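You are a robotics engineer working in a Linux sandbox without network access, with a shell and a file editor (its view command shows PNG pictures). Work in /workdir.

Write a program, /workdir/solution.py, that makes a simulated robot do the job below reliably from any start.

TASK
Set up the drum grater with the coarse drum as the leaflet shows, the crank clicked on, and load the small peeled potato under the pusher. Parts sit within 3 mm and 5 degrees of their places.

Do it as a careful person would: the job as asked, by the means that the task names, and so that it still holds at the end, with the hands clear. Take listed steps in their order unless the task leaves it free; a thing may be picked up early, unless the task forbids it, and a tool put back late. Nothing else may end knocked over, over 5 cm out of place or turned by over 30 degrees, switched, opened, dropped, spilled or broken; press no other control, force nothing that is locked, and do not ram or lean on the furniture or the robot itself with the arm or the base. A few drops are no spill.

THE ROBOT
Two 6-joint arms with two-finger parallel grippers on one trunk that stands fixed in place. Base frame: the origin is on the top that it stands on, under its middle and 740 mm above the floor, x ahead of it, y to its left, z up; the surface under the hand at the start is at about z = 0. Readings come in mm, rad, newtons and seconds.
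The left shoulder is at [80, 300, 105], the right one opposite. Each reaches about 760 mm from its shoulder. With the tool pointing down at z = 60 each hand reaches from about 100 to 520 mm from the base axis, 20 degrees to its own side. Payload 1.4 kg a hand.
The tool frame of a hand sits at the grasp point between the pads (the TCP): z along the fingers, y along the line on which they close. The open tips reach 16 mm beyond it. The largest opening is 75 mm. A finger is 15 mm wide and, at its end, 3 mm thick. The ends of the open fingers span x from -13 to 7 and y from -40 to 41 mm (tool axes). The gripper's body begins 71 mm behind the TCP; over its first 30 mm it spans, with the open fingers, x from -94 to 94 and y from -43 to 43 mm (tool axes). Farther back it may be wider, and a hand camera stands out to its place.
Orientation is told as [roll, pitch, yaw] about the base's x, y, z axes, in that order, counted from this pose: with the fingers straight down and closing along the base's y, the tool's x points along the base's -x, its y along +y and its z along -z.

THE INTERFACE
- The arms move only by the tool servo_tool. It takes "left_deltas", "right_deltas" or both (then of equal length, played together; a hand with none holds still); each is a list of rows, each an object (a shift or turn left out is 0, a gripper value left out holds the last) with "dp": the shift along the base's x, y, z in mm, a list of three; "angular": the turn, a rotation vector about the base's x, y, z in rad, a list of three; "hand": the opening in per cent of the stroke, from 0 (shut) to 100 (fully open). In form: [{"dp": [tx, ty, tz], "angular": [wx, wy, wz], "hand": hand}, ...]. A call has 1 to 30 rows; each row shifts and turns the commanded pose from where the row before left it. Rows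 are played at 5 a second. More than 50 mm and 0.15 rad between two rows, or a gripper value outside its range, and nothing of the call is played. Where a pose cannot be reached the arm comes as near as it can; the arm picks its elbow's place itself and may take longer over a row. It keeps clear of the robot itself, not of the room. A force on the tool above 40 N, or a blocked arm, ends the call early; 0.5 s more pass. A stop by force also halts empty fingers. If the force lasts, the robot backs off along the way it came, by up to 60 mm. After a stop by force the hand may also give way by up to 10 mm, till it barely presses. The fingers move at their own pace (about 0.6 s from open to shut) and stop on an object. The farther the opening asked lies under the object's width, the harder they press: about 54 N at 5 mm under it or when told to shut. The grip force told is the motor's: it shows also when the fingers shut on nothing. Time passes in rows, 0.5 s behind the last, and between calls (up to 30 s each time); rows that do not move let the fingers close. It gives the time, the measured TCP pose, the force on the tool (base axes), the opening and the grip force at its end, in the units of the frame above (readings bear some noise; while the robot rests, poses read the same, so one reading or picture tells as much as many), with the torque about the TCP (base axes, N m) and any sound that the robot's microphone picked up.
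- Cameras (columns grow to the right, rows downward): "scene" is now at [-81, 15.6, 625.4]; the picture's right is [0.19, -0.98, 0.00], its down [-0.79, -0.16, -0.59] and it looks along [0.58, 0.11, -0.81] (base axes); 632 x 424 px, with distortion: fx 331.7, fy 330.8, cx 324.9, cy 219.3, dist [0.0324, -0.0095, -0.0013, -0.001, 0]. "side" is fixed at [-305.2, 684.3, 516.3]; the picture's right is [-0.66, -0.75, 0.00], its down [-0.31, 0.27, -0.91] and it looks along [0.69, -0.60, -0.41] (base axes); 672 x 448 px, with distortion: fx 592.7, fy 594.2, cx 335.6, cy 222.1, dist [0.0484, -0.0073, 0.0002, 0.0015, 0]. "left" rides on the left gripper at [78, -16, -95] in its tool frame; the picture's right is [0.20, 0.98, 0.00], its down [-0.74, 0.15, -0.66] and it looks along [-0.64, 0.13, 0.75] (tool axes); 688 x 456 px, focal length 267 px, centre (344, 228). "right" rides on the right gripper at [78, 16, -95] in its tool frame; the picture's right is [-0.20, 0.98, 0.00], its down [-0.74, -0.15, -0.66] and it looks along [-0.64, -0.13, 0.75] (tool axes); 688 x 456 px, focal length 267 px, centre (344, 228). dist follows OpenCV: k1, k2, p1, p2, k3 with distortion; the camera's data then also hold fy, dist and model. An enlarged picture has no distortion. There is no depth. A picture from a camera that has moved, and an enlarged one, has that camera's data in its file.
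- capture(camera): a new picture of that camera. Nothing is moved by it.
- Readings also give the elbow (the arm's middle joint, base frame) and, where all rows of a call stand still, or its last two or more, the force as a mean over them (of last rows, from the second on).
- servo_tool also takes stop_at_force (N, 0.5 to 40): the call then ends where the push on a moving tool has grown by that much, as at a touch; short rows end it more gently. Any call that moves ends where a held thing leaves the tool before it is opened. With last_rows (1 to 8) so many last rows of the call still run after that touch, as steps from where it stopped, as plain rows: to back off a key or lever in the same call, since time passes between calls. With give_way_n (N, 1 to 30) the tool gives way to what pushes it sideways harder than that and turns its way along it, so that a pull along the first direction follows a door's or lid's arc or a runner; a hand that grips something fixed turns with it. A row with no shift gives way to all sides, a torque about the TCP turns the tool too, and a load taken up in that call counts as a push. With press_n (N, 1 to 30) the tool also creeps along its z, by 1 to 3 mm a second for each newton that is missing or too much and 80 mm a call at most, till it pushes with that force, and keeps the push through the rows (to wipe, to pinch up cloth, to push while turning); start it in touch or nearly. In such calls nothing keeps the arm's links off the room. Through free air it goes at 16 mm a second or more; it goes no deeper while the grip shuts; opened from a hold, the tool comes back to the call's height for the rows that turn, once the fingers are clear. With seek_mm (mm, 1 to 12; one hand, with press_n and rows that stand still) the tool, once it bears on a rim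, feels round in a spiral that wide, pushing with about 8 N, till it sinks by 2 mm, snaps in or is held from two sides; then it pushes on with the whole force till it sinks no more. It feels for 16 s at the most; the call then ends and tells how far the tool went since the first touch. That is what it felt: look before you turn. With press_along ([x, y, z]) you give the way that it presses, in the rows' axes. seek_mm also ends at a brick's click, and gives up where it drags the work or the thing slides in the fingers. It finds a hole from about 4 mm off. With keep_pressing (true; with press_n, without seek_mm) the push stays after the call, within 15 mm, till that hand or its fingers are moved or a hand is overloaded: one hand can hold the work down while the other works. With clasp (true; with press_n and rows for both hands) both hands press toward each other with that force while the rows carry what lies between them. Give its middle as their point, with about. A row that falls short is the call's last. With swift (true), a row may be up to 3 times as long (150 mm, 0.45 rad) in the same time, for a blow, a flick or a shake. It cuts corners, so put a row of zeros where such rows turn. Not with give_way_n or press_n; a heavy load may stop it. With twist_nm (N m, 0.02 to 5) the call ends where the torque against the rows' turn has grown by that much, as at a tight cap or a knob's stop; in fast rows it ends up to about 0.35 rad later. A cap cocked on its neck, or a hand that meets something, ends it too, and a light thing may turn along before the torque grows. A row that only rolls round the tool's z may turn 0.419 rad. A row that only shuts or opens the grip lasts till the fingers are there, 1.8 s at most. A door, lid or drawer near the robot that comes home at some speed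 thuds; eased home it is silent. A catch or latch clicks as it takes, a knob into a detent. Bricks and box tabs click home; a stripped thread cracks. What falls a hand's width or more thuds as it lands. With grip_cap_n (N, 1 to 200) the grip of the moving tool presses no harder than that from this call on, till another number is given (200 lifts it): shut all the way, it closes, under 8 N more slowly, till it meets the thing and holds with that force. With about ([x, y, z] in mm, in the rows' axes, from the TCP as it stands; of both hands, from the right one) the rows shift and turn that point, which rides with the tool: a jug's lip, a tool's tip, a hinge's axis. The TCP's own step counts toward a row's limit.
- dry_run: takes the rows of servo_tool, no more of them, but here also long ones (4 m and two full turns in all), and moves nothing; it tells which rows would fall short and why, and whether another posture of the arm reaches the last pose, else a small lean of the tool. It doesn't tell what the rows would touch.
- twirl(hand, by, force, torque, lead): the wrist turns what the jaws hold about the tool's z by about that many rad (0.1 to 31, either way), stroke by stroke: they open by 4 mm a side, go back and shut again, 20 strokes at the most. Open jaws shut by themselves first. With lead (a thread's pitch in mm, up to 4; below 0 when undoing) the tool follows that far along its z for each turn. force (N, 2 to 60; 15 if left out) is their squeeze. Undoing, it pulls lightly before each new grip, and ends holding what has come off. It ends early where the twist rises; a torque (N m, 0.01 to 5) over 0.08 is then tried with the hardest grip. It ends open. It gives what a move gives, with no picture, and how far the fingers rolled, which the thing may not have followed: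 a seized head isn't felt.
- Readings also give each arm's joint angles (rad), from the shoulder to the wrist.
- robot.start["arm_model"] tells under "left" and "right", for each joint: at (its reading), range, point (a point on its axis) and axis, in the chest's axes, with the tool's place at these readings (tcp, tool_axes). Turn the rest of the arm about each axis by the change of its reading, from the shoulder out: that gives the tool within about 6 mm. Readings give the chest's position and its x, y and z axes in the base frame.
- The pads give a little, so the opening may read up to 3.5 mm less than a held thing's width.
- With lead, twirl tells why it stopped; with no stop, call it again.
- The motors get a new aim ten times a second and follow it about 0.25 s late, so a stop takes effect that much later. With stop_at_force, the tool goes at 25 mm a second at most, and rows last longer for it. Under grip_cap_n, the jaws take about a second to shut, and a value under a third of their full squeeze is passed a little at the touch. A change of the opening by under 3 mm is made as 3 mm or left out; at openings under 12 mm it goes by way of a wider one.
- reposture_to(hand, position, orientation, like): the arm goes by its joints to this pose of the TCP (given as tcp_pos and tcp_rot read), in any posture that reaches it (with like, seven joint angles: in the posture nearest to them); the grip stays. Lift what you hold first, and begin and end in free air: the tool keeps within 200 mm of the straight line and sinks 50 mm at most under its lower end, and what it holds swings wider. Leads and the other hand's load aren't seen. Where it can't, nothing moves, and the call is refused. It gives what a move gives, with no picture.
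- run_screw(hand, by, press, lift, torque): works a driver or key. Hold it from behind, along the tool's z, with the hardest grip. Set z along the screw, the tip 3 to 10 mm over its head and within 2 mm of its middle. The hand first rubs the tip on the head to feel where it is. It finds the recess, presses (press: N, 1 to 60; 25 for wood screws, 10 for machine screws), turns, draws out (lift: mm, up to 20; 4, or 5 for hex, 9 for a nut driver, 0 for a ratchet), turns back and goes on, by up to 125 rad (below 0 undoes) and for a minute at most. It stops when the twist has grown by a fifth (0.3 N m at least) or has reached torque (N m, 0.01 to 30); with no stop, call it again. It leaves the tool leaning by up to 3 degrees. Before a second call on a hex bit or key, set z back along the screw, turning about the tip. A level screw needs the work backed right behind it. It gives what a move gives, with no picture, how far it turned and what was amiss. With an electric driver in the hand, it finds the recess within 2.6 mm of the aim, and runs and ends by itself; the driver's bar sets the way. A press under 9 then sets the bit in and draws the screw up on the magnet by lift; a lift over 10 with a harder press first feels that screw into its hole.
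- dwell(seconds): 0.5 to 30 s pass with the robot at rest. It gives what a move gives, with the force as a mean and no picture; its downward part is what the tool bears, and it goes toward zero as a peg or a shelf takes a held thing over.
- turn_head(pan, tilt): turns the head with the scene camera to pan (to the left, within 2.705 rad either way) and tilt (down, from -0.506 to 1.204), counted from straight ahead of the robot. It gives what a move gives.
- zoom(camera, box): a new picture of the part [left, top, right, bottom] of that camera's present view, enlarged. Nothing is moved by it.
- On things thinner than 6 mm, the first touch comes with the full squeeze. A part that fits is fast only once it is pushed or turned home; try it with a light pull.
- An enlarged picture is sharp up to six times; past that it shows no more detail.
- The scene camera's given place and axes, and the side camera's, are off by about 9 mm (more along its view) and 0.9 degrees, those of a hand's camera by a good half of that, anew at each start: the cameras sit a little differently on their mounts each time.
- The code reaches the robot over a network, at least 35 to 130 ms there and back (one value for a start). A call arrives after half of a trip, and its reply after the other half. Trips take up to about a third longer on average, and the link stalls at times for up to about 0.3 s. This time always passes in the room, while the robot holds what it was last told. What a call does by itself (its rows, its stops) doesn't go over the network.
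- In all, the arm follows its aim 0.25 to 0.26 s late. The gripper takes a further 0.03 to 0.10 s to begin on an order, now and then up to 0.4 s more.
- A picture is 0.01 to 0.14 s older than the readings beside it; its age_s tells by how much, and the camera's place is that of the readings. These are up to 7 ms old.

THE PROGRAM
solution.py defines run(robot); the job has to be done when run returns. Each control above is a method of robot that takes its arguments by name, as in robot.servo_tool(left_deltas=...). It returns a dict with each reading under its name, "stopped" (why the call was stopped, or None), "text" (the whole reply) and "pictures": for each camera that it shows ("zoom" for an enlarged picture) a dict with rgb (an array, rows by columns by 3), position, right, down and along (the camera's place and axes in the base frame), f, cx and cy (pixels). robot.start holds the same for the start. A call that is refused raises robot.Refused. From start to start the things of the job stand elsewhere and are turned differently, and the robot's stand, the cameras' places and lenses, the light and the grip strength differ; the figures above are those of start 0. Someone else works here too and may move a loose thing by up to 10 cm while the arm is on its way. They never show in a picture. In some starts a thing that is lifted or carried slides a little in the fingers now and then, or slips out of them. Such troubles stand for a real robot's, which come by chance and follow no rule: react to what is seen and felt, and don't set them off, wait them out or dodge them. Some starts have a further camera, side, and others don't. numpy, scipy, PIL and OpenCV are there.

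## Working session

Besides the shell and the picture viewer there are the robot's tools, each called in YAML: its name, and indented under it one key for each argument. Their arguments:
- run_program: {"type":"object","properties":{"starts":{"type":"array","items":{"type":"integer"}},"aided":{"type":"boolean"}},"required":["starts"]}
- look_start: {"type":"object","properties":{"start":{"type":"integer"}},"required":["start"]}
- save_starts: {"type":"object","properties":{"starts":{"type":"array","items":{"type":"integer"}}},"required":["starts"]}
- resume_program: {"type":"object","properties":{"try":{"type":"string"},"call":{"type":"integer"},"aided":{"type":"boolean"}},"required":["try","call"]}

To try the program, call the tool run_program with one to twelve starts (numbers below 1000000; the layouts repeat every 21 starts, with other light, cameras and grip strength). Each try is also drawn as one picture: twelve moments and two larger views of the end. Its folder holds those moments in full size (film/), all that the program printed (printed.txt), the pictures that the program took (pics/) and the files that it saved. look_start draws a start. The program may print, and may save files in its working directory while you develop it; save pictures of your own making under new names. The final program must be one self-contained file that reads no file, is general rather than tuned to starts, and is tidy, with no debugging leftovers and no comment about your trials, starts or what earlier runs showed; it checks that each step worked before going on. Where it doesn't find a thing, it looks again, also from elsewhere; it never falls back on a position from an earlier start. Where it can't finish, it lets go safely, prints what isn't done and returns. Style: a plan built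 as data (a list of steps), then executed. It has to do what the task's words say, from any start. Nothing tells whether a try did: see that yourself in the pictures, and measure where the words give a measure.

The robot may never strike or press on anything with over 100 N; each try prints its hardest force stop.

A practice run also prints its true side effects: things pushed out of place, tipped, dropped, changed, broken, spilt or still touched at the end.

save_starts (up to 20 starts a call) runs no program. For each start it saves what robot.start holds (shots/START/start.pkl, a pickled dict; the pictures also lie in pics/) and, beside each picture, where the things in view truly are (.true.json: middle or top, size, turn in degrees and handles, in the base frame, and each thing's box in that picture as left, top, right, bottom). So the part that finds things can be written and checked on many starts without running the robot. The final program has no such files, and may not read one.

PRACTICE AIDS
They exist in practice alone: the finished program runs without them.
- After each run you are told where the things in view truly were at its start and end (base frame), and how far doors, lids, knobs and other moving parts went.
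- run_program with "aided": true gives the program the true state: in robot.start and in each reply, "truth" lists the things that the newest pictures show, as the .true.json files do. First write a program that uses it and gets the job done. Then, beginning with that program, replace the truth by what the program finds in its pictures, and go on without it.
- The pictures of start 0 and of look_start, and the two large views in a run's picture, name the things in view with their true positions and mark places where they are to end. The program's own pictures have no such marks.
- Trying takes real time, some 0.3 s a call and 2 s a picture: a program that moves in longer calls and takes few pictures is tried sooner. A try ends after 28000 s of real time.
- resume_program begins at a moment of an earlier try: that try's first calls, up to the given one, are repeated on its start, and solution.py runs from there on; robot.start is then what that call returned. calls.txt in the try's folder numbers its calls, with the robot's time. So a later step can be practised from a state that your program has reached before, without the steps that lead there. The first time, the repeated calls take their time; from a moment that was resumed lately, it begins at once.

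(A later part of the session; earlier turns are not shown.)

```bash
cd /workdir; cat src/h_sight.py
```

```text
# ----------------------------------------------------------------------------
# Finding things and keeping track of them
# ----------------------------------------------------------------------------

HEAD_AIM = {'pan': -0.1, 'tilt': 0.95}
CELL = 100.0
CELLS = [at(x, y) for x in np.arange(50, 651, CELL) for y in np.arange(-600, 601, CELL)]
FLAT = ('board', 'leaflet', 'base')
TOPS = {'board': 10.0, 'base': 14.5}
PARTS = ('fine drum', 'housing', 'bowl', 'drum', 'pusher', 'potato', 'crank', 'pin')
LYING = slack((3.5, 3.5, 1.8), 3)    # of a part that the head alone has seen
LOOK_ALIKE = {'housing': turn(math.pi * Z), 'pusher': turn(math.pi / 2 * Z)}
# A thing's telling colour, the least of it that shows (square mm), and the least support for a find.
SIGNS = {'board': ('wood', 9000, 0.3), 'leaflet': ('black', 300, 0.3), 'base': ('green', 4500, 0.4),
         'drum': ('red', 300, 0.4), 'fine drum': ('yellow', 300, 0.4), 'pusher': ('green', 1200, 0.4),
         'potato': ('potato', 300, 0.4), 'crank': ('green', 250, 0.4), 'pin': ('red', 80, 0.4),
         'housing': ('cream', 3000, 0.35), 'bowl': ('steel', 3000, 0.4)}


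def root_of(covariance):
    values, vectors = np.linalg.eigh(covariance)
    return vectors * np.sqrt(np.where(values > 1e-10, values, 0))


def widened(S, more):
    return root_of(S @ S.T + more @ more.T)


def loosened(thing, more, about=None):
    """A thing's slack and more, with turns about a point of its parent's frame; turns that don't show are left out."""
    more = more.copy()
    if about is not None:
        more[:3] += np.cross(more[3:].T, thing.local[:3, 3] - about).T
    S = widened(thing.slack, more)
    if thing.name in ROUND:
        axis = thing.local[:3, :3] @ ROUND[thing.name]
        S[3:] -= (np.eye(3) if thing.name == 'potato' else np.outer(axis, axis)) @ S[3:]
    return S


def loosen(thing, more, about=None):
    thing.slack = loosened(thing, more, about)


def reseat(thing, memory=0.0, along=0.5):
    """Draws what is believed of a seated part back into its seat's play, keeping a share of the rest."""
    seat, T = SEATS[thing.name], in_line(thing)
    if thing.name == 'bowl':
        thing.local, thing.slack = pose(at(*thing.local[:2, 3], seat.local[2, 3])), level_slack(1.5, 0)
        return
    thing.local, thing.slack = nudged(T, memory * step_to(T, thing.local)), memory * thing.slack
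    way, fresh = np.abs(seat.way), math.sqrt(1 - memory ** 2)
    loosen(thing, slack(along * way + fresh * seat.play * (1 - way), fresh * 1.2 + way * along * (thing.name == 'crank')))


def age(thing, along=0.5):
    """Lets a thing have shifted a little since it was last seen."""
    if on_seat(thing):
        reseat(thing, 0.5, along)
    else:
        loosen(thing, level_slack(0.7, 0.4) if thing.name in FLAT else slack((0.5, 0.5, 0.3), 0.5))


def astray(thing):
    """The slack for a thing that is not just where it was: slid in the fingers, along its seat, or on the table."""
    if on_seat(thing):
        return loosened(thing, slack(1.5 + 5 * np.abs(SEATS[thing.name].way), 4))
    if thing.parent:
        return loosened(thing, slack((8, 2, 8), (5, 14, 5)), at())
    return loosened(thing, level_slack(10, 7) if thing.name in FLAT else slack((11, 11, 2), (4, 4, 13)))


def stitch(whole, tiles, size):
    """One picture, size times as large, from enlarged tiles of different brightness."""
    wanted = cv2.resize(whole.rgb, None, fx=size, fy=size).astype(np.float32)
    total, weight = np.zeros_like(wanted), np.full(wanted.shape[:2], 1e-6, np.float32)
    middle = size * (whole.middle + 0.5)
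    for tile in tiles:
        k, rgb = size * whole.f / tile['f'], np.asarray(tile['rgb'], np.float32)
        M = np.column_stack([k * np.eye(2), middle - 0.5 - k * (np.array([tile['cx'], tile['cy']]) - 0.5)])
        fade = np.minimum(cv2.distanceTransform(np.pad(np.ones(rgb.shape[:2], np.uint8), 1), cv2.DIST_C, 3), 40)
        fade = cv2.warpAffine(fade[1:-1, 1:-1] - 1, M, weight.shape[::-1])
        rgb = cv2.warpAffine(rgb, M, weight.shape[::-1])
        a, b = wanted[fade > 0][::37, 1], rgb[fade > 0][::37, 1]
        plain = (np.maximum(a, b) < 240) & (np.minimum(a, b) > 30)
        total += rgb * fade[..., None] * (np.median(a[plain] / b[plain]) if plain.any() else 1)
        weight += fade
    return {'rgb': np.clip(total / weight[..., None], 0, 255).astype(np.uint8), 'f': size * whole.f, 'cx': middle[0], 'cy': middle[1]}


class Sight:
    """What is known of where things are, and the looks that keep it true."""

    def __init__(self, body):
        self.body, self.robot, self.arms = body, body.robot, list(body.arms.values())
        self.things, self.head, self.whole, self.view, self.cradles = [], Frame('scene'), {}, None, {}
        self.plates = [Frame(side + ' plate', pose(column(side) * [1, 1, 0]), SHAPES['plate']) for side in SIDE]
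        for arm in self.arms:
            self.whole[arm.camera] = View(arm.camera, self.robot.capture(camera=arm.side)['pictures'][arm.side])
            arm.camera.slack = slack((5.5, 3, 5.5), 0.35)

    def get(self, name):
        return next((thing for thing in self.things if thing.name == name), None)

    def __getitem__(self, name):
        if not self.get(name):
            raise Trouble('the %s is not to be seen' % name)
        return self.get(name)

    def scenery(self):
        return [*self.things, *self.plates, *(f for arm in self.arms for f in (arm.hand, arm.links))]

    def level(self, spot):
        """The height of the table, board or base under a spot."""
        return max([TOPS[t.name] for t in self.things
                    if t.name in TOPS and t.shape.height_over(apply(inv(t.T), [at(*spot[:2], 5)]))[0] < 0], default=0.0)

    def note_cradle(self, thing):
        """A part that lies as it was laid out has its cradle under it."""
        rise = thing.T[2, 0]
        if thing.name in CRADLES and self.level(thing.centre) and (0.2 < rise < 0.5 or thing.name == 'drum' and rise < 0.1):
            self.cradles[thing.name] = Frame('cradle', pose(thing.T[:3, 3] * (1, 1, 0), rot(yaw_of(thing.T) * Z)),
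                                             CRADLES[thing.name])

    def panorama(self):
        """The whole table, sharp, from the head."""
        if self.head not in self.whole:
            self.body.note(self.robot.turn_head(**HEAD_AIM))
        picture = self.robot.capture(camera='scene')['pictures']['scene']
        if self.head not in self.whole:
            self.head.local, self.head.slack = camera_pose(picture), slack(9, 0.9)
        whole = self.whole[self.head] = View(self.head, picture)
        tile = whole.size // 3 + (10, 7)
        corners = [(whole.size - tile) * (i, j) // 2 for j in range(3) for i in range(3)]
        tiles = [self.robot.zoom(camera='scene', box=[*c.tolist(), *(c + tile).tolist()]) for c in corners]
        return View(self.head, stitch(whole, [t['pictures']['zoom'] for t in tiles], 3), whole.white)

    def guesses(self, thing, view, ups, cells):
        """The poses in which a thing's lines best match the view, the best first."""
        colour, area, _ = SIGNS[thing.name]
        shape, found = thing.shape, []
        carried = [t for t in self.things if thing in t.lineage()]
        unclaimed = cv2.integral(view.colours[COLOURS.index(colour)] * self.unclaimed(view, colour))
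        for cell in cells:
            spot = cell if thing.name in FLAT else cell + self.level(cell) * Z
            middle = spot + shape.half.min() * Z
            scale = view.f / np.linalg.norm(middle - view.camera.T[:3, 3])
            pixel, reach = view.project(middle), (shape.radius + 0.4 * CELL) * scale
            (x0, y0), (x1, y1) = np.clip([pixel - reach, pixel + reach], 0, view.size).astype(int)
            if unclaimed[y1, x1] - unclaimed[y0, x1] - unclaimed[y1, x0] + unclaimed[y0, x0] < area * scale ** 2:
                continue
            shrink = int(np.clip(shape.radius * scale / 16, 2, 6))
            maps = view.search_maps(shrink)
            reach = np.ceil(np.abs(view.project(middle + 0.55 * CELL * np.array([X + Y, X - Y])) - pixel).max(0) / shrink)
            reach = reach.astype(int)
            for up in ups:
                for yaw in self.headings(thing, up):
                    thing.local = resting(shape, up, spot, yaw)
                    trace = Trace(view, thing, carried, 110)
                    if len(trace) > 20:
                        index, layers, offsets, weights = template(trace, shrink)
                        score = match_template(maps, layers, (trace.pixels[index] + offsets + 0.5) / shrink - 0.5,
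                                               weights, -reach, 2 * reach + 1)
                        best = np.unravel_index(score.argmax(), score.shape)
                        there = pixel + shrink * (best[::-1] - reach)
                        rise = 0 if thing.name in FLAT else self.level(view.on_level(there, middle[2])) - spot[2]
                        place = view.on_level(there, middle[2] + rise)
                        found.append((score[best], shifted(thing.local, place - middle)))
        return [T for _, T in sorted(found, key=lambda item: -item[0])]

    @staticmethod
    def headings(thing, up):
        if thing.name == 'leaflet':
            return np.arange(-12, 13, 4) * DEG
        if thing.name == 'board':
            return np.arange(0, 180, 6) * DEG
        if thing.name == 'potato' or abs(up @ ROUND.get(thing.name, at())) > 0.9:
            return [0.0]
        return np.arange(0, 360, 8 if thing.name == 'base' else 12) * DEG

    def unclaimed(self, view, colour):
        """Where in the view a colour is not that of a thing already found."""
        free = np.ones(view.size[::-1], np.float32)
        for thing in self.things:
            for solid in thing.shape.solids:
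                if COLOURS[solid.colour] == colour != 'cream' or thing.name == 'leaflet' and colour != 'cream':
                    outline = cv2.convexHull(view.project(apply(thing.T, solid.corners)).astype(np.int32))
                    cv2.fillConvexPoly(free, outline, 0)
        return free

    def overlap(self, thing):
        """How deep a thing lies in the others."""
        points = apply(thing.T, np.vstack([thing.shape.skin(20), *(s.centre for s in thing.shape.solids)]))
        others = [o for o in self.scenery() + [TRUNK] if o is not thing and o.name != 'board']
        if thing.name in FLAT:
            return max([2 * thing.shape.half[1] - 30 - np.linalg.norm(o.centre - thing.centre)
                        for o in self.things if o.name == thing.name], default=0)
        return -min(o.shape.height_over(apply(inv(o.T), points)).min() for o in others)

    def search(self, thing, view):
        """Looks all over the view for a thing, and adds it to those known."""
        name, needed, before = thing.name, SIGNS[thing.name][2], thing.local
        cells = [c for c in CELLS if name == 'leaflet' or c[0] < 600]
        best = needed, None
        for ups in RESTS[name]:
            tried = []
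            for T in self.guesses(thing, view, ups, cells):
                thing.local = T
                if any(gap(T, U)[0] < 15 and gap(T, U)[1] < 0.35 for U in tried) or self.overlap(thing) > 14:
                    continue
                tried.append(T)
                play = level_slack(10, 5) if name in FLAT else slack((6, 6, 2), (6, 6, 7))
                fit = Fit({thing: play, self.head: self.head.slack * (name in FLAT)}, self.scenery())
                if fit.lock(view, thing, best[0]) and self.overlap(thing) < 8:
                    trace = Trace(view, thing, self.scenery())
                    score = fit.support[view, thing] * min(1, 0.2 + len(trace) / trace.unhidden)
                    best = max(best, (score, thing.local), key=lambda find: find[0])
                fit.set(0 * fit.u)
                if len(tried) == 8:
                    break
            if best[0] > needed + 0.2:
                break
        thing.local = before if best[1] is None else best[1]
        if best[1] is not None:
            thing.slack, thing.support = level_slack(12, 2) if name in FLAT else LYING, best[0]
            self.things.append(thing)
        return best[1] is not None

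    def keep(self, fit):
        """Stores what a fit has told of each frame."""
        covariance = np.linalg.inv(fit.information)
        for f, (_, S, part) in fit.free.items():
            f.slack = root_of(S @ covariance[part, part] @ S.T)
        for arm in self.arms:
            if arm.hand in fit.free:
                _, S, part = fit.free[arm.hand]
                arm.learn(S, fit.u[part], covariance[part, part])

    def calibrate(self, view):
        """Finds where the head's camera truly sits, from the arms' plates and the flat things."""
        flat = [t for t in self.things if t.name in FLAT]
        fit = Fit({self.head: self.head.slack, **{t: t.slack for t in flat},
                   **{p: level_slack(0.5, 0.2) for p in self.plates}}, self.scenery())
        for thing in flat + self.plates:
            fit.lock(view, thing, 0.25)
        fit.finish()
        self.keep(fit)

    def survey(self):
        """Finds again, in a new panorama, all that has been lost or moved; gives the parts not found."""
        self.view = None
        view = self.view = self.panorama()
        for thing in sorted(self.things, key=lambda t: len(t.lineage())):
            if thing in self.things and thing.name != 'leaflet' and not self.confirm(thing, view):
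                if thing.name not in FLAT:
                    self.forget(thing)
                else:
                    self.things.remove(thing)
                    if not self.search(thing, view):
                        self.things.append(thing)
        for name in FLAT + PARTS:
            if name == PARTS[0] and np.abs(self.head.slack).max() > 5:
                self.calibrate(view)
            for _ in range(sum(t.name == name for t in self.things), 1 + (name in FLAT[:2])):
                if not self.is_seated(name, view) and not self.search(Frame(name, shape=SHAPES[name]), view):
                    break
        for thing in self.things:
            if thing.name in PARTS and not thing.parent:
                self.ground(thing)
        view.maps.clear()
        return [name for name in ('base',) + PARTS if not self.get(name)]

    def ground(self, thing):
        """Moves a loose part along the head's line of sight, on which it is least well known, till it rests on something."""
        points, sight = apply(thing.T, thing.shape.corners), self.head.T[:3, 3] - thing.centre
        height = min(points[:, 2].min(), *(t.shape.height_over(apply(inv(t.T), points)).min()
                                           for t in self.things if t.name in TOPS))
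        thing.local = shifted(thing.local, -np.clip(height, -5, 4) * sight / sight[2])

    def confirm(self, thing, view):
        """Whether a thing is about where it is taken to be, or too much hidden to tell."""
        trace = Trace(view, thing, self.scenery())
        if on_seat(thing) and thing.name == 'potato':
            return self.hopper_is_loaded(view)
        if len(trace) < 0.4 * trace.unhidden and not on_seat(thing) or any(arm.held is thing for arm in self.arms):
            return True
        before, is_loose = thing.T, not on_seat(thing) and thing.name not in FLAT
        if on_seat(thing):
            age(thing, 1.5)
        elif not is_loose:
            loosen(thing, level_slack(2, 1.5))
        fit = Fit({thing: slack((3, 3, 0.5), (1, 1, 3)) if is_loose else thing.slack}, self.scenery())
        fit.lock(view, thing, max(SIGNS[thing.name][2], 0 if on_seat(thing) else 0.78 * thing.support))
        if not is_loose:
            self.keep(fit)
        elif gap(before, thing.T)[0] < 3:
            thing.local = before
        else:
            thing.slack = LYING
        LOG.append('%s%d' % (thing.name[:3], 100 * fit.support.get((view, thing), 0)))  # DEV
        return bool(fit.pairs)

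    def is_seated(self, name, view):
        """Whether a lost part is on its way into its seat; if so, it is known again."""
        seat = SEATS.get(name)
        parent = seat and self.get(seat.on)
        if not parent or parent.name != 'base' and not on_seat(parent):
            return False
        thing, finds = Frame(name, seat.local, SHAPES[name], parent), []
        if name == 'potato':
            finds = [(1, thing.local, thing.slack)] * self.hopper_is_loaded(view)
        else:
            turns = [turn(a * DEG * X) for a in range(-48, 97, 16)] if name == 'crank' else [np.eye(4)]
            for short, T in itertools.product(np.arange(-16 * (name == 'pusher'), seat.touch - 3, 12), turns):
                thing.local, thing.slack = shifted(seat.local @ T, -short * seat.way), np.zeros((6, 6))
                reseat(thing, 0, 5)
                fit = Fit({thing: thing.slack}, self.scenery())
                if fit.lock(view, thing, SIGNS[name][2]):
                    self.keep(fit)
                    finds.append((fit.support[view, thing], thing.local, thing.slack))
        if finds:
            _, thing.local, thing.slack = max(finds, key=lambda find: find[0])
            self.things.append(thing)
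            LOG.append('seated %s %.2f' % (name, _))  # DEV
        return bool(finds)

    def hopper_is_loaded(self, view):
        """Whether the potato shows in the hopper, or holds the pusher up."""
        pusher = self.get('pusher')
        if pusher and on_seat(pusher):
            return bool(miss(pusher)[0] > -10)
        mouth = apply(self['housing'].T, [at(x, y, 156) for x in range(-22, 23, 2) for y in range(-20, 21, 2)])
        share = sample(view.colours[COLOURS.index('potato')], view.project(mouth)).mean()
        LOG.append('hopper %.2f' % share)  # DEV
        return bool(share > 0.08)

    def forget(self, thing):
        self.things = [t for t in self.things if thing not in t.lineage()]

    def is_bare(self, spot, radius):
        """Whether the last panorama shows nothing but table or board round a spot."""
        pixels = self.view.project(np.vstack([circle(spot, r, Z, 90) for r in np.arange(4, radius, 2.0)]))
        slope = np.hypot(*(sample(s, pixels) for s in self.view.slopes)).max(-1)
        return self.view.inside(pixels).all() and (slope > 6).mean() < 0.004

    def close_up(self, camera, things):
        """An enlarged picture of as much of the things as a camera sees, or None."""
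        whole, margin = self.whole[camera], 9 if camera is self.head else 28
        pixels = np.vstack([Trace(whole, thing, self.scenery(), 120).pixels for thing in things])
        if len(pixels) < 16:
            return None
        low, high = pixels.min(0) - margin, pixels.max(0) + margin
        size = np.clip(((high - low) / whole.size).max(), 1 / 6, 1) * whole.size
        corner = np.clip((low + high - size) / 2, 0, whole.size - size)
        box = np.concatenate([corner, corner + size]).astype(int).tolist()
        return View(camera, self.robot.zoom(camera=camera.name, box=box)['pictures']['zoom'], whole.white)

    def look(self, things, cameras, around=(), wide=False):
        """Takes pictures of things and mends all poses by them; things around them help where they show.

        A thing has to be found by one camera at least, and a single one by the last, unless it is hidden from that.
        """
        views = [self.close_up(c, [*things, *around] if wide and c is not self.head else things) for c in cameras]
        views = [view for view in views if view]
        frames = dict.fromkeys(f for thing in [*things, *around, *cameras] for f in thing.lineage())
        for f in frames:
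            if f.shape in SHAPES.values():
                age(f)
        slacks = {f: f.slack for f in frames}
        wider = {**slacks, **{f: astray(f) for f in (*things, *(t.lineage()[-1] for t in things if on_seat(t)))}}
        wider.update({arm.hand: widened(arm.hand.slack, slack(5, 1)) for arm in self.arms if arm.hand in frames})
        fit, wanted = match([slacks, wider], self.scenery(), views, things, around)
        self.keep(fit)
        for view, thing in wanted:
            is_needed = view.camera is cameras[-1] and len(things) == 1
            if not any(t is thing and (v is view or not is_needed) for v, t in fit.pairs):
                raise Trouble('the %s is not where it was' % thing.name)
        return fit

    def calibrate_hands(self):
        """Finds where the hands' cameras truly sit, from the fingers at a few openings."""
        fits = {arm: Fit({arm.camera: arm.camera.slack}, []) for arm in self.arms}
        for opening in (STROKE, 40, 12):
            self.body.fingers(self.arms, opening)
            for arm, fit in fits.items():
                fingers = Frame('fingers', shape=Shape(*finger_solids(round(arm.opening, 1))), parent=arm.hand)
                fit.lock(self.close_up(arm.camera, [fingers]), fingers)
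        for fit in fits.values():
            fit.finish()
            self.keep(fit)

    def turns_out_otherwise(self, thing, fit):
        """Whether the pictures of a look fit a thing better the other way round; if so, it is turned."""
        views = [view for view, seen in fit.pairs if seen is thing]
        if thing.name not in LOOK_ALIKE or not views:
            return False
        start, results = thing.local, []
        for change in (np.eye(4), LOOK_ALIKE[thing.name]):
            thing.local = start @ change
            trial = Fit({thing: slack(2, 1.5)}, self.scenery())
            _, support = trial.polish([(view, thing) for view in views], trial.u, trial.information, (3, 1.6, 1))
            results.append((np.mean(list(support.values())), thing.local))
        better = results[1][0] > results[0][0] + 0.025
        thing.local = results[1][1] if better else start
        return better
```

```bash
cd /workdir; cat src/i_grasp.py src/k_plan.py
```

```text
# ----------------------------------------------------------------------------
# Choosing how to hold a part
# ----------------------------------------------------------------------------

def round_pinches(point, axis, width, depths, step=30):
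    return [(point, T[:3, :3] @ np.roll(axis, 1), width, depths) for T in spins(axis, step, 180)]


# Where a part can be pinched: the point, the line of closing, the width, and how far toward the tips it lies.
PINCHES = {
    'base': [(at(45, 0, 66), X, 49.4, (-4,)), (at(45, 0, 66), Y, 47.4, (-4,))],
    'bowl': [(at(48, 0, 36), unit((1, 0, -0.14)), 2, (0,))],
    'housing': [(at(z=z), across, width, (-4, 3)) for z in (110, 125, 140) for across, width in ((X, 58), (Y, 54))]
    + [(at(x, 0, 62), Y, 63.4, (0,)) for x in (-22, 0, 22)],
    'pin': [(at(9), Y, 18, (4, 7, 9.5)), (at(6), Y, 18, (9.5,)), (at(52), Y, 7.1, (9.5,)), (at(60), Y, 7.1, (9.5,))],
    'drum': [(at(4), Y, 59, (1, 5)), (at(45), Y, 52.6, (3,))],
    'crank': round_pinches(KNOB, X, 21.8, (5, 9), 15) + [(at(20.7, 0, -26), X, 5.3, (7,))],
    'potato': [(at(), Y, 42.5, (6,))],
    'pusher': round_pinches(at(z=69), Z, 29.6, (0, 4), 15)
    + [(at(z=26), X, 49.2, (2,)), (at(z=26), Y, 45.4, (2,))],
}
# The directions that may point up when a part is set down.
STEADY = {'bowl': [Z], 'housing': [Z, X], 'pin': [Z], 'drum': [X], 'crank': [Y, -Y], 'potato': [Z],
          'pusher': [Z]}
SPARE = {'bowl': 26, 'base': 26, 'pin': 20, 'crank': 14}    # how much wider than the part the fingers open
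# Where the fingertips push a part home, and their opening.
PUSHES = {'pin': (at(), 0), 'drum': (at(), 49), 'crank': (at(24), 0), 'housing': (at(z=156), 47), 'pusher': (at(z=74), 0)}
LIFT, STAND_OFF = 45.0, 18.0
HANDOVER, REGRASP = 3.0, 14.0    # what it costs to pass a part to the other hand, and to set it down on the way
# A hand's pose in a part's frame, with how far behind it the hand is well clear of the part.
Grip = collections.namedtuple('Grip', 'local point width opening back cost')


def hand_gap(side, opening, G, shape):
    """How clear a hand at G stays of a shape."""
    points = np.concatenate(hand_skin(side, opening))
    return min(shape.height_over(apply(G, points), 12).min(),
               hand_shape(side, opening).height_over(apply(inv(G), shape.skin(6)), 12).min())


@functools.lru_cache(maxsize=None)
def grips(name, side):
    """The ways in which a hand can close on a part, as poses in the part's frame."""
    shape, found = SHAPES[name], []
    for point, across, width, depths in PINCHES[name]:
        opening, first = int(min(STROKE, width + SPARE.get(name, 20))), unit(np.cross(across, (0.6, 0.8, 0) if across[2] ** 2 > 0.5 else Z))
        for T, sign, depth in itertools.product(spins(across, 360 if name == 'potato' else 10), (1, -1), depths):
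            G = frame(point, T[:3, :3] @ first, sign * across) @ pose(at(1.5 - 0.3 * depth, 0, -depth))
            if hand_gap(side, int(width + 3), G, shape) > -0.6 and all(
                    hand_gap(side, opening, G @ pose(-back * Z), shape) > 4 for back in (-3, 20, 40)):
                x, y, z = apply(inv(G), shape.skin(6)).T
                nearest = (z + np.maximum(0, -x - 4))[(x < 20) & (np.abs(y) < opening / 2 + 20)].min()
                found.append(Grip(G, point, width, opening, max(48, 34 - nearest), 0.1 * max(depth, 0)))
    return found


@functools.lru_cache(maxsize=None)
def pushes(name, side):
    """The ways in which the fingertips can bear on a part to push it home."""
    (point, opening), seat = PUSHES[name], SEATS[name]
    way, found = seat.way @ seat.local[:3, :3], []
    straight = frame(at(), way, Y)
    rolls = spins(Z, {'crank': 15, 'housing': 90, 'pusher': 15}.get(name, 360))
    corners = Shape(*finger_solids(opening)).corners
    for roll, ahead, aside in itertools.product(rolls, range(-30, 61, 10), range(-45, 46, 15) if opening == 0 else [0]):
        G = straight @ roll @ turn(-ahead * DEG * Y) @ turn(aside * DEG * X)
        placed = apply(G, corners)
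        leading = placed[placed @ way > (placed @ way).max() - 0.5]
        G = shifted(G, point - (leading.min(0) + leading.max(0)) / 2)
        if all(hand_gap(side, opening, shifted(G, -back * way), SHAPES[name]) > 0.6 * back for back in (2, 8)):
            found.append(Grip(G, point, opening, opening, 40, 5 * (1 - G[:3, 2] @ way)))
    return found


def prospects(arm, name, ways, poses, travel, obstacles, strict=1.0):
    """The cost of each way to hold a part at each of its poses, where it also has to travel straight.

    Poses of the hand at which something has just gone wrong cost more.
    """
    batch = 4000 // len(ways) + 1
    if len(poses) > batch:
        return np.vstack([prospects(arm, name, ways, poses[k:k + batch], travel, obstacles, strict)
                          for k in range(0, len(poses), batch)])
    H = poses[:, None] @ np.array([way.local for way in ways])
    stops = np.array([H, H @ np.array([pose(-way.back * Z) for way in ways]), shifted(H, travel)])
    q, room = inverse(arm.side, stops)
    room = room.min(0)
    lever = poses[:, None, :3, :3] @ np.array([SHAPES[name].centre - way.point for way in ways])[..., None]
    twist = WEIGHTS[name] * np.abs((np.cross(lever[..., 0], Z) * H[..., :3, 1]).sum(-1))
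    cost = np.where(room > 0.07 * strict, 0.15 / np.maximum(room, 0.01) + twist / 40, np.inf)
    cost += np.array([way.cost for way in ways])
    for T in arm.tried:
        cost += 5 * (np.linalg.norm((H - T) * [60, 60, 60, 1], axis=(-2, -1)) < 45)
    others = [o for o in obstacles if o.name != arm.side + ' plate']
    for opening, width in {(way.opening, way.width) for way in ways}:
        alike = np.array([(way.opening, way.width) == (opening, width) for way in ways])
        fingers, rest = hand_skin(arm.side, int(opening))
        fingers, shut = fingers + Z, finger_skin(int(width)) + Z
        for k, points, least in ((0, rest, 6), (0, fingers, 1.5), (0, shut, 1.5), (0, None, 8), (1, rest, 6),
                                 (1, fingers, 3), (1, None, 8), (2, rest, 6), (2, None, 8)):
            open_ = np.isfinite(cost) & alike
            if not open_.any():
                break
            if points is None:
                links = link_centres(arm.side, q[k][open_])
                own = own_clearance(apply(stops[k][open_], np.vstack([fingers[::4], rest[::2]])), links) - arm.shy
                clear = np.minimum(clearance(links[:, 1:], others, arm.shy + BERTH, LINK_RADII[1:]), own - 8)
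            else:
                clear = clearance(apply(stops[k][open_], points), obstacles, arm.shy)
            tight = 1 / np.maximum(clear, 0.1)
            price = 0.8 * max(least, 3) * tight + (points is rest and not k) * (13 * tight) ** 2
            cost[open_] += np.where(clear > least * strict, price, np.inf)
    return cost


def goals(name, parent_pose):
    """The poses at which a part may be let go on its seat, their costs, and the way back from them."""
    seat = SEATS[name]
    way = parent_pose[:3, :3] @ seat.way
    T = shifted(parent_pose @ seat.local, -seat.short * way)
    back = -(seat.clear - seat.short + STAND_OFF) * way
    if name == 'crank':
        angles = np.arange(-110, 111, 10) * DEG
        return np.array([T @ turn(a * X) for a in angles]), np.abs(angles), back
    return variants(name, T), np.zeros(len(variants(name, T))), back


def rest_poses(name, spots):
    """The poses in which a part can be set down at these spots, each with some of its variants."""
    return np.array([variants(name, resting(SHAPES[name], up, spot, yaw * DEG))[::3] for spot in spots
                     for up in STEADY[name] for yaw in range(0, 360, 360 if name in ('bowl', 'potato') else 20)])


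class Itinerary:
    """How a part can get to its seat: in one hand, from hand to hand, or set down on the way.

    obstacles holds what each arm has to keep clear of, and spots() gives the free places on the table.
    """

    def __init__(self, thing, parent_pose, obstacles, spots, strict):
        self.thing, self.name, self.obstacles, self.spots, self.strict = thing, thing.name, obstacles, spots, strict
        self.goals, self.other = goals(thing.name, parent_pose), dict(itertools.permutations(obstacles))
        self.ways = {arm: grips(thing.name, arm.side) for arm in obstacles}
        self.last = {arm: self.direct(arm, self.ways[arm], strict) for arm in obstacles}

    def costs(self, arm, ways, poses):
        return prospects(arm, self.name, ways, poses, LIFT * Z, self.obstacles[arm], self.strict)

    def direct(self, arm, ways, strict):
        """The cost of seating the part from each grip; more where the hand's camera would not see the seat."""
        (ends, extra, back), seat = self.goals, SEATS[self.name]
        cameras = np.array([way.local for way in ways]) @ camera_mount(arm.side)
        x, y, z = apply(inv(cameras), [seat.lead + 20 * seat.way @ seat.local[:3, :3]])[:, 0].T
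        cost = prospects(arm, self.name, ways, ends, back, self.obstacles[arm], strict) + extra[:, None]
        return cost.min(0) + 3 * ((np.abs(x) > 1.15 * z) | (np.abs(y) > 0.75 * z))

    def offers(self):
        """For each arm, postures in which it can hold a part out, and their costs."""
        turns, found = Rotation.random(450, random_state=1).as_matrix(), {}
        poses = np.array([pose(spot, R) for spot in itertools.product((230, 310, 390), (-130, 0, 130), (210, 310))
                          for R in turns])
        for arm, obstacles in self.obstacles.items():
            q, room = inverse(arm.side, poses)
            cost = 0.15 / np.maximum(room, 0.01) + poses[:, 2, 3] / 300
            best = np.argsort(cost)[:700]
            best = best[(room[best] > 0.2) & (Space(arm, obstacles).clearance(q[best]) > 36)]
            found[arm] = q[best], cost[best]
        return found

    def takes(self, taker, grip):
        """The grips that a hand can add to the other's, and their costs from there on."""
        turns, last, found = variants(self.name, np.eye(4)), self.last[taker], []
        giver = hand_shape(OTHER[taker.side], grip.opening)
        turns = turns[::len(turns) // 13 + 1]
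        for k in np.argsort(last)[:min(50, np.isfinite(last).sum())]:
            way = self.ways[taker][k]
            points = np.vstack([*hand_skin(taker.side, way.opening), finger_skin(way.opening)[::2]])
            poses = inv(grip.local) @ turns @ way.local
            poses = np.array([poses, poses @ pose(-25 * Z), shifted(poses, 25 * Z)])
            apart = giver.height_over(apply(poses, points).reshape(-1, 3), 30).reshape(3, len(turns), -1).min((0, 2))
            found += [(last[k] + 30 / mm, way._replace(local=T @ way.local, point=apply(T, way.point)))
                      for T, mm in zip(turns, apart) if mm > 9]
        return sorted(found, key=lambda take: take[0])[:120]

    def handover(self, giver, grip):
        """The cost of passing the part on from this grip, the giver's posture for it, and the taker's grip."""
        taker, best = self.other[giver], (np.inf, None, None)
        takes = self.takes(taker, grip)
        if not takes or not len(self.offers[giver][0]):
            return best
        postures, price = self.offers[giver]
        poses = forward(giver.side, postures) @ inv(grip.local)
        room = inverse(taker.side, poses[:, None] @ np.array([way.local for _, way in takes]))[1]
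        sums = HANDOVER + price[:, None] + [cost for cost, _ in takes]
        rough = np.where(room > 0.15, sums + 0.15 / np.maximum(room, 0.01), np.inf)
        for i in np.argsort(rough.min(1))[:40]:
            k = rough[i].argmin()
            if rough[i, k] + 1.5 >= best[0]:
                break
            there = [t for t in self.obstacles[taker] if t not in (giver.hand, giver.links)]
            there += giver.ghost(postures[i], grip.width)
            if clearance(apply(poses[i], self.thing.shape.skin(14)), there[:-2], 0) > 30:
                cost = sums[i, k] + prospects(taker, self.name, [takes[k][1]], poses[i, None], at(), there)[0, 0]
                best = min(best, (cost, postures[i], takes[k][1]), key=lambda choice: choice[0])
        return best

    def rests(self):
        """Poses in which the part can be set down, and the cost from each on, with one more such stop at most."""
        rests, onward = rest_poses(self.name, self.spots()), self.last
        between = {arm: self.costs(arm, ways, rests.reshape(-1, 4, 4)).reshape(*rests.shape[:2], -1)
                   for arm, ways in self.ways.items()}
        for _ in range(2):
            after = np.min([(cost + onward[arm]).min((1, 2)) for arm, cost in between.items()], 0) + REGRASP
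            onward = {arm: np.minimum(self.last[arm], (cost + after[:, None, None]).min((0, 1)))
                      for arm, cost in between.items()}
        return rests.reshape(-1, 4, 4), np.repeat(after, rests.shape[1])

    def by_table(self, arm, ways):
        """The cost of going on by the table from each grip, and the pose at which the part is set down."""
        poses, after = self.rests
        cost = self.costs(arm, ways, poses) + after[:, None]
        return cost.min(0), poses[cost.argmin(0)]

    def first_grip(self):
        """The cost of the best way, its first arm and grip, and the part's pose turned to suit that grip."""
        starts = variants(self.name, self.thing.T)
        first = {arm: self.costs(arm, ways, starts) for arm, ways in self.ways.items()}
        onward = {arm: last.copy() for arm, last in self.last.items()}

        def least(arm):
            return (first[arm] + onward[arm]).min()

        for arm in first:
            for k in np.argsort(first[arm].min(0))[:24]:
                if first[arm][:, k].min() + HANDOVER + 4 + self.last[self.other[arm]].min() < min(map(least, first)):
                    onward[arm][k] = min(onward[arm][k], self.handover(arm, self.ways[arm][k])[0])
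        if min(map(least, first)) > 2 * REGRASP:
            onward = {arm: np.minimum(onward[arm], self.by_table(arm, self.ways[arm])[0]) for arm in first}
        arm = min(first, key=least)
        start, k = np.unravel_index((first[arm] + onward[arm]).argmin(), first[arm].shape)
        LOG.append(np.round((first[arm].min(), first[arm][start, k], onward[arm][k], self.last[arm][k]), 1))  # DEV
        return least(arm), arm, self.ways[arm][k], starts[start]

    def next_leg(self, arm, grip):
        """The cost of the best way on for a held part, its kind, and the giver's posture and taker's grip or the pose."""
        best = self.direct(arm, [grip], 0.3)[0], 'seat'
        if best[0] > HANDOVER + 4 + self.last[self.other[arm]].min():
            cost, *meeting = self.handover(arm, grip)
            best = min(best, (cost, 'pass', *meeting), key=lambda leg: leg[0])
        if best[0] > 2 * REGRASP:
            costs, poses = self.by_table(arm, [grip])
            best = min(best, (costs[0], 'rest', poses[0]), key=lambda leg: leg[0])
        LOG.append('%s %.1f' % best[1::-1])  # DEV
        return best
# ----------------------------------------------------------------------------
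# The plan
# ----------------------------------------------------------------------------

# What a step is to do, how, with which part, how that is told, how often it is tried,
# and whether the later steps can go on without it.
Step = collections.namedtuple('Step', 'aim skill part is_done tries can_wait')
PLAN = [
    Step('turn the base to face the hands', Job.set_base, 'base', Job.base_stands, 4, True),
    Step('set the bowl on the base', Job.fit, 'bowl', Job.is_on, 6, False),
    Step('centre the bowl in its ring', Job.fit, 'bowl', Job.is_in_line, 2, True),
    Step('set the housing on the post', Job.fit, 'housing', Job.is_on, 6, False),
    Step('press the housing down', Job.push_home, 'housing', Job.is_home, 2, True),
    Step('start the pin in its hole', Job.fit, 'pin', Job.is_on, 6, False),
    Step('push the pin home', Job.push_home, 'pin', Job.is_home, 4, True),
    Step('slide the coarse drum in', Job.fit, 'drum', Job.is_on, 6, False),
    Step('push the drum home', Job.push_home, 'drum', Job.is_home, 4, True),
    Step('push the crank on the shaft', Job.slide_on_crank, 'crank', Job.is_on, 6, False),
    Step('click the crank home', Job.click_crank, 'crank', Job.has_clicked, 3, True),
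    Step('hang the crank straight down', Job.hang_crank, 'crank', Job.is_in_line, 3, True),
    Step('load the potato', Job.fit, 'potato', Job.is_on, 6, False),
    Step('set the pusher in the hopper', Job.fit, 'pusher', Job.is_on, 6, False),
    Step('ease the pusher down on the potato', Job.push_home, 'pusher', Job.is_home, 1, True),
]


def run(robot):
    job, tries = Job(robot), collections.Counter()
    succeeds(job.unfold)
    while any(succeeds(job.take_stock) for _ in range(4)):
        open_steps = [step for step in PLAN if not step.is_done(job, step.part)]
        step = next((s for s in open_steps if tries[s] < s.tries or not s.can_wait), None)
        if step is None or tries[step] == step.tries:
            break
        tries[step] += 1
        if succeeds(job.free_hands, step.part) and succeeds(step.skill, job, step.part):
            for arm in job.arms.values():
                arm.shy, arm.tried = 0.0, []
    succeeds(job.free_hands)
    for step in PLAN:
        if not step.is_done(job, step.part):
            print('Not done: %s.' % step.aim)
```

```bash
cd /workdir; sed -n 1,290p src/j_job.py
```

```text
# ----------------------------------------------------------------------------
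# Skills
# ----------------------------------------------------------------------------

# Postures that keep the right arm out of the head's view; the second bares what the first hides.
PARKED = np.array([[-1.65, -0.1, 1.55, 1.3, 0, 0], [-2.35, 0.25, 1.25, 1.4, 0, 0]])
WAITING = np.array([-0.95, -0.3, 1.45, 1.35, 0, 0])    # with a part in the hand, over the table
SQUEEZE = {'potato': 5}
EMPTY = 1.2                     # shut fingers that hold nothing read less than this
BASE_YAW = -90 * DEG            # the drum's side to the left, the crank's to the right, the pin's to the robot
BASE_REACH = (255, 320)         # how far ahead both hands get at all sides of the grater
SLIDING = slack((3, 1.2, 3), (2.5, 5, 2.5))
# Where a part is offered, try after try, beside the place at which its seat is seen.
PECKS = [(0, 0), (0, 0), (1.4, 0), (-1.4, 0), (0, 1.4), (0, -1.4), (1.8, 1.8), (-1.8, -1.8), (1.8, -1.8), (-1.8, 1.8)]


class Job:
    def __init__(self, robot):
        self.body = Body(robot)
        self.sight, self.arms = Sight(self.body), self.body.arms
        self.grips, self.exits, self.watchers = {}, {}, []
        self.origin, self.goes, self.is_clicked = None, 0, False

    # Moving about

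    def obstacles(self, arm, *apart):
        other = self.arms[OTHER[arm.side]]
        things = [*self.sight.things, *self.sight.plates, *self.sight.cradles.values(), TRUNK, other.hand, other.links]
        return [t for t in things if t is not arm.held and t not in apart]

    def travel(self, arm, q):
        path = Space(arm, self.obstacles(arm)).route(arm.q, q)
        if path is None:
            raise Trouble('the %s arm finds no free way' % arm.side)
        for posture in path:
            self.body.play({arm: arm.along_joints(posture)})

    def park(self, *arms, posture=0):
        for arm in arms:
            q = (WAITING if arm.held else PARKED[posture]) * (-SIDE[arm.side], 1, 1, 1, 1, 1)
            if np.abs(q - arm.q).max() > 0.1:
                self.travel(arm, q)

    def unfold(self):
        """Raises both hands clear of whatever lies under them, and swings them aside."""
        paths = {}
        for arm in self.arms.values():
            H = arm.hand.T
            across = np.cross(Z, unit((H[:3, 3] - column(arm.side)) * [1, 1, 0]))
            if H[2, 3] < 200:
                paths[arm] = arm.along_line(nudged(H, np.concatenate([(220 - H[2, 3]) * Z, -0.45 * across])), 14)
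        if paths:
            self.body.play(paths)
        self.body.play({arm: arm.along_joints(PARKED[0] * (-SIDE[side], 1, 1, 1, 1, 1))
                        for side, arm in self.arms.items()})
        self.sight.calibrate_hands()

    def tidy_up(self):
        """Frees both hands from whatever they were at, and parks them; a part that is well held stays in its hand."""
        self.watchers = []
        for arm in sorted(self.arms.values(), key=lambda a: a.held is None):
            if arm.held:
                self.withdraw(arm)
            if arm in self.grips and not arm.held:
                self.body.relax(arm)
                self.body.fingers([arm], self.grips.pop(arm).opening, 20)
            self.leave(arm)
        for arm in sorted(self.arms.values(), key=lambda a: a.held is not None):
            self.park(arm)
        for arm in self.arms.values():
            if arm.held and (self.goes > 1 or not succeeds(self.check_hold, arm)):
                self.set_aside(arm)

    def take_stock(self):
        """Looks over the whole table, a second time with the arms elsewhere if a part is missing."""
        self.tidy_up()
        for posture in range(len(PARKED)):
            self.park(*self.arms.values(), posture=posture)
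            if not set(self.sight.survey()) & {'base', *SEATS}:
                break
        self.park(*self.arms.values())
        self.is_clicked = self.is_clicked and self.is_on('crank')

    # Looking

    def see(self, things, arm):
        """Looks at things from a hand and from the head, and makes sure that they are where they were."""
        around = [t for t in self.sight.things if t not in things
                  and (t.name in ('board', 'base') or on_seat(t) and t.name != 'potato')]
        arms = [*self.watchers, arm]
        cameras = [self.sight.head, *(a.camera for a in arms)]
        if any(np.linalg.norm(a.hand.slack[:3], 2) > 5 for a in arms):
            self.sight.look(things, cameras, around, wide=True)
        return self.sight.look(things, cameras, around)

    def watch(self, arm, end):
        """Brings the idle hand to where its camera sees from the side how a held part meets its seat."""
        idle, thing, seat = self.arms[OTHER[arm.side]], arm.held, SEATS[arm.held.name]
        parent, head = self.sight[seat.on], self.sight.head.T[:3, 3]
        mouth = apply(parent.T, apply(seat.local, seat.lead) - seat.touch * seat.way)
        eyes = np.array([frame(mouth, rot(a * DEG * Z) @ rot(b * DEG * Y) @ X, Z) @ turn(c * DEG * Z) @ pose(-back * Z)
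                         for a in range(0, 360, 15) for b in range(0, 46, 15) for c in range(0, 360, 30)
                         for back in (210, 280)])
        glances = np.array([turn(np.array(angles) * DEG) for angles in ((-22, 0, 0), (-8, 35, 0), (-8, -35, 0))])
        q, room = inverse(idle.side, (eyes[:, None] @ glances).reshape(-1, 4, 4) @ inv(idle.camera.local))
        q = q[room > 0.25]
        q = q[::len(q) // 500 + 1]
        q = q[Space(idle, self.obstacles(idle) + arm.ghost(arm.solve(end))).clearance(q) > 35]
        marks = np.vstack([apply(t.T, t.shape.skin(12)) for t in (thing, parent)])
        marks = marks[np.argsort(np.linalg.norm(marks - mouth, axis=1))[:70]]
        screens = [t for t in self.sight.scenery() if t not in (thing, parent, idle.hand, idle.links)]

        def worth(posture):
            eye = apply(forward(idle.side, posture), idle.camera.local[:3, 3])
            own = idle.ghost(posture)
            shown = 1 - hidden_by(screens + own[:1], eye, marks).mean() - hidden_by(own, head, marks).mean()
            aside = np.linalg.norm(np.cross(unit(eye - mouth), unit(head - mouth)))
            return shown * aside ** 2 - 0.0005 * np.linalg.norm(eye - mouth) - 0.03 * np.linalg.norm(posture - idle.q)

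        best = max(q, key=worth, default=None)
        LOG.append('watch %.2f of %d' % (worth(best) if len(q) else 0, len(q)))  # DEV
        if len(q) and worth(best) > 0.15 and succeeds(self.travel, idle, best):
            self.watchers = [idle]

    def check_hold(self, arm, *others):
        """Looks how the part lies in the fingers, for it may have slid."""
        loosen(arm.held, SLIDING, at())
        self.see([arm.held, *others], arm)

    # Handling

    def reach(self, arm, thing, grip, within=1.6):
        """Brings the fingers to their places on a thing, by eye."""
        self.body.fingers([arm], grip.opening, 20)
        expected = thing.centre
        arm.tried.append(thing.T @ grip.local)
        self.travel(arm, arm.solve(thing.T @ grip.local @ pose(-grip.back * Z)))
        self.grips[arm], self.exits[arm] = grip, [arm.hand.T]
        fit = self.see([thing], arm)
        if np.linalg.norm(thing.centre - expected) > 22 or not thing.parent and self.sight.turns_out_otherwise(thing, fit):
            raise Trouble('the %s lies otherwise than it seemed' % thing.name)
        rest = apply(thing.T @ grip.local, hand_skin(arm.side, int(grip.opening))[1])
        if clearance(rest, self.obstacles(arm, thing), 0) < 1.5 + 0.3 * np.linalg.norm(thing.centre - expected).clip(0, 12):
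            raise Trouble('the %s hand has no room at the %s' % (arm.side, thing.name))
        spare = 0
        for back in (grip.back - 12, 0, 0):
            T = thing.T @ grip.local @ pose(-back * Z)
            if gap(arm.hand.T, T @ pose(-spare * Z))[0] < within:
                break
            if self.body.settle(arm, T @ pose(-spare * Z)) > 2.2 and not back:
                spare = 1.5
                self.body.line(arm, arm.hand.T @ pose(-6 * Z), 3)
                if self.body.settle(arm, T @ pose(-spare * Z)) > 5:
                    raise Trouble('the %s hand is held off the %s' % (arm.side, thing.name))
            self.see([thing], arm)
        arm.tried.pop()

    def close_on(self, arm, thing, grip, force):
        self.body.fingers([arm], 0, force)
        LOG.append('opening %.1f' % arm.opening)  # DEV
        if not max(grip.width - 5, EMPTY) < arm.opening < grip.width + 5:
            arm.tried.append(arm.hand.T)
            raise Trouble('the fingers did not close on the %s' % thing.name)

    def pick(self, arm, thing, grip):
        self.reach(arm, thing, grip)
        self.close_on(arm, thing, grip, SQUEEZE.get(thing.name, 200))
        self.origin, self.goes, self.exits[arm] = thing.T, 0, [shifted(arm.hand.T, LIFT * Z)]
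        thing.attach(arm.hand)
        thing.slack, arm.held = np.zeros((6, 6)), thing
        self.leave(arm)
        self.check_hold(arm)

    def leave(self, arm):
        """Takes a hand out into free air by the way that it came."""
        for T in self.exits.pop(arm, ()):
            self.body.line(arm, T, 5, partly=True)

    def let_go(self, arm, parent=None):
        thing, arm.held = arm.held, None
        if thing:
            thing.attach(parent)
            thing.slack = np.zeros((6, 6))
            loosen(thing, slack(2, 2.5))
        self.exits[arm] = [arm.hand.T @ pose(-self.grips[arm].back * Z)]
        self.body.relax(arm)
        self.body.fingers([arm], self.grips.pop(arm).opening, 20)
        self.leave(arm)

    def as_held(self, arm):
        return self.grips[arm]._replace(local=inv(arm.held.local))

    def hand_over(self, giver, posture, grip):
        """Holds a part out, and has the other hand take it."""
        thing, taker = giver.held, self.arms[OTHER[giver.side]]
        self.travel(giver, posture)
        self.check_hold(giver)
        self.watchers = [giver]
        self.reach(taker, thing, grip)
        self.close_on(taker, thing, grip, SQUEEZE.get(thing.name, 200))
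        self.watchers, self.exits[taker], taker.held = [], [], thing
        self.let_go(giver, taker.hand)
        self.park(giver)
        self.check_hold(taker)

    def put_down(self, arm, T):
        """Sets the held part down at T; if it cannot be seen in the fingers, the hand feels its way from higher up."""
        thing = arm.held
        self.travel(arm, arm.solve(shifted(T, LIFT * Z) @ inv(thing.local)))
        height = 7 if succeeds(self.check_hold, arm) else 30
        self.exits[arm] = [arm.hand.T]
        self.body.settle(arm, shifted(T, height * Z) @ inv(thing.local))
        lead = apply(thing.local, thing.shape.centre)
        self.body.advance(arm, shifted(T, -6 * Z) @ inv(thing.local), -Z, lead, lambda left: 2, lambda left: 0.5)
        self.let_go(arm)
        self.sight.forget(thing)
        self.park(arm)

    def withdraw(self, arm):
        """Draws the held part back into free air, unless it has left the fingers or sticks on its seat."""
        thing = arm.held
        self.body.fingers([arm], 0, SQUEEZE.get(thing.name, 200))
        LOG.append('opening %.1f' % arm.opening)  # DEV
        if arm.opening < EMPTY:
            arm.held = None
            return self.sight.forget(thing)
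        for T in self.exits.pop(arm, ()):
            way = unit(T[:3, 3] - arm.hand.T[:3, 3])
            if self.body.advance(arm, T, way, at(), lambda left: 8, lambda left: 0.3) > 12:
                self.let_go(arm)
                return self.sight.forget(thing)

    def set_aside(self, arm):
        """Sets the held part down: where it was, else steadily on a free spot, else there as it hangs in the hand."""
        thing, spots = arm.held, self.free_spots(arm.held)
        corners = np.vstack([apply(thing.local, thing.shape.corners), finger_skin(round(arm.opening)) + 3 * Z])
        hanging = [pose(spot + corners[:, 2].max() * Z, rot(yaw * DEG * Z) @ TOOL_DOWN) @ thing.local
                   for spot in spots for yaw in range(0, 360, 30)]
        for poses in (variants(thing.name, self.origin), rest_poses(thing.name, spots).reshape(-1, 4, 4), hanging):
            cost = prospects(arm, thing.name, [self.as_held(arm)], np.array(poses), LIFT * Z, self.obstacles(arm), 0.2)
            if np.isfinite(cost.min()):
                return self.put_down(arm, poses[cost.argmin()])
        raise Trouble('there is no place to set the %s down' % thing.name)

    def free_spots(self, thing):
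        """A few places, far apart, where a thing can be set down."""
        radius, spots = np.linalg.norm(np.sort(thing.shape.half)[1:]) + 8, []
        others = [t for t in self.sight.things + self.sight.plates + [TRUNK] if t is not thing and t.name != 'board']
        grid = [at(x, y) for x in range(110, 440, 25) for y in range(-480, 481, 25)]
        grid = np.array([spot + self.sight.level(spot) * Z for spot in grid])
        room = np.min([t.shape.height_over(apply(inv(t.T), grid + 15 * Z), 200) for t in others], 0)
        for spot in grid[np.argsort(-np.minimum(room, 120) + 0.1 * np.abs(grid[:, 1]))][:(room > radius).sum()]:
            if len(spots) < 5 and all(np.linalg.norm(spot - s) > 130 for s in spots) and self.sight.is_bare(spot, radius):
                spots.append(spot)
        home = thing.centre if thing.parent is None else apply(self.origin, thing.shape.centre)
        return spots + [at(*home[:2], self.sight.level(home))] * (thing.name not in CRADLES or not spots)

    def itinerary(self, thing, strict):
        obstacles = {arm: self.obstacles(arm, thing) for arm in self.arms.values()}
        return Itinerary(thing, self.sight[SEATS[thing.name].on].T, obstacles, lambda: self.free_spots(thing), strict)

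    def take_up(self, thing):
        """Picks a part up by the grip that best leads to its seat, with less room to spare if need be."""
        self.sight.note_cradle(thing)
        for strict in (1.0, 0.6, 0.2):
            cost, arm, grip, start = self.itinerary(thing, strict).first_grip()
            if np.isfinite(cost):
                thing.attach(None, start)
                return self.pick(arm, thing, grip)
        raise Trouble('no hand can bring the %s to its place' % thing.name)

    def fetch(self, name):
        """Gets a part into a hand in such a way that it can go to its seat; gives the arm."""
        for _ in range(8):
            thing, arm = self.sight[name], next((arm for arm in self.arms.values() if arm.held), None)
            if arm is None:
                self.take_up(thing)
                continue
            cost, kind, *where = self.itinerary(thing, 1.0).next_leg(arm, self.as_held(arm))
            if not np.isfinite(cost):
                self.goes = 2
                raise Trouble('the %s lies askew in the fingers' % name)
            if kind == 'seat':
                self.goes += 1
                return arm
            if kind == 'pass':
                self.hand_over(arm, *where)
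            else:
                self.put_down(arm, *where)
                self.take_stock()
```

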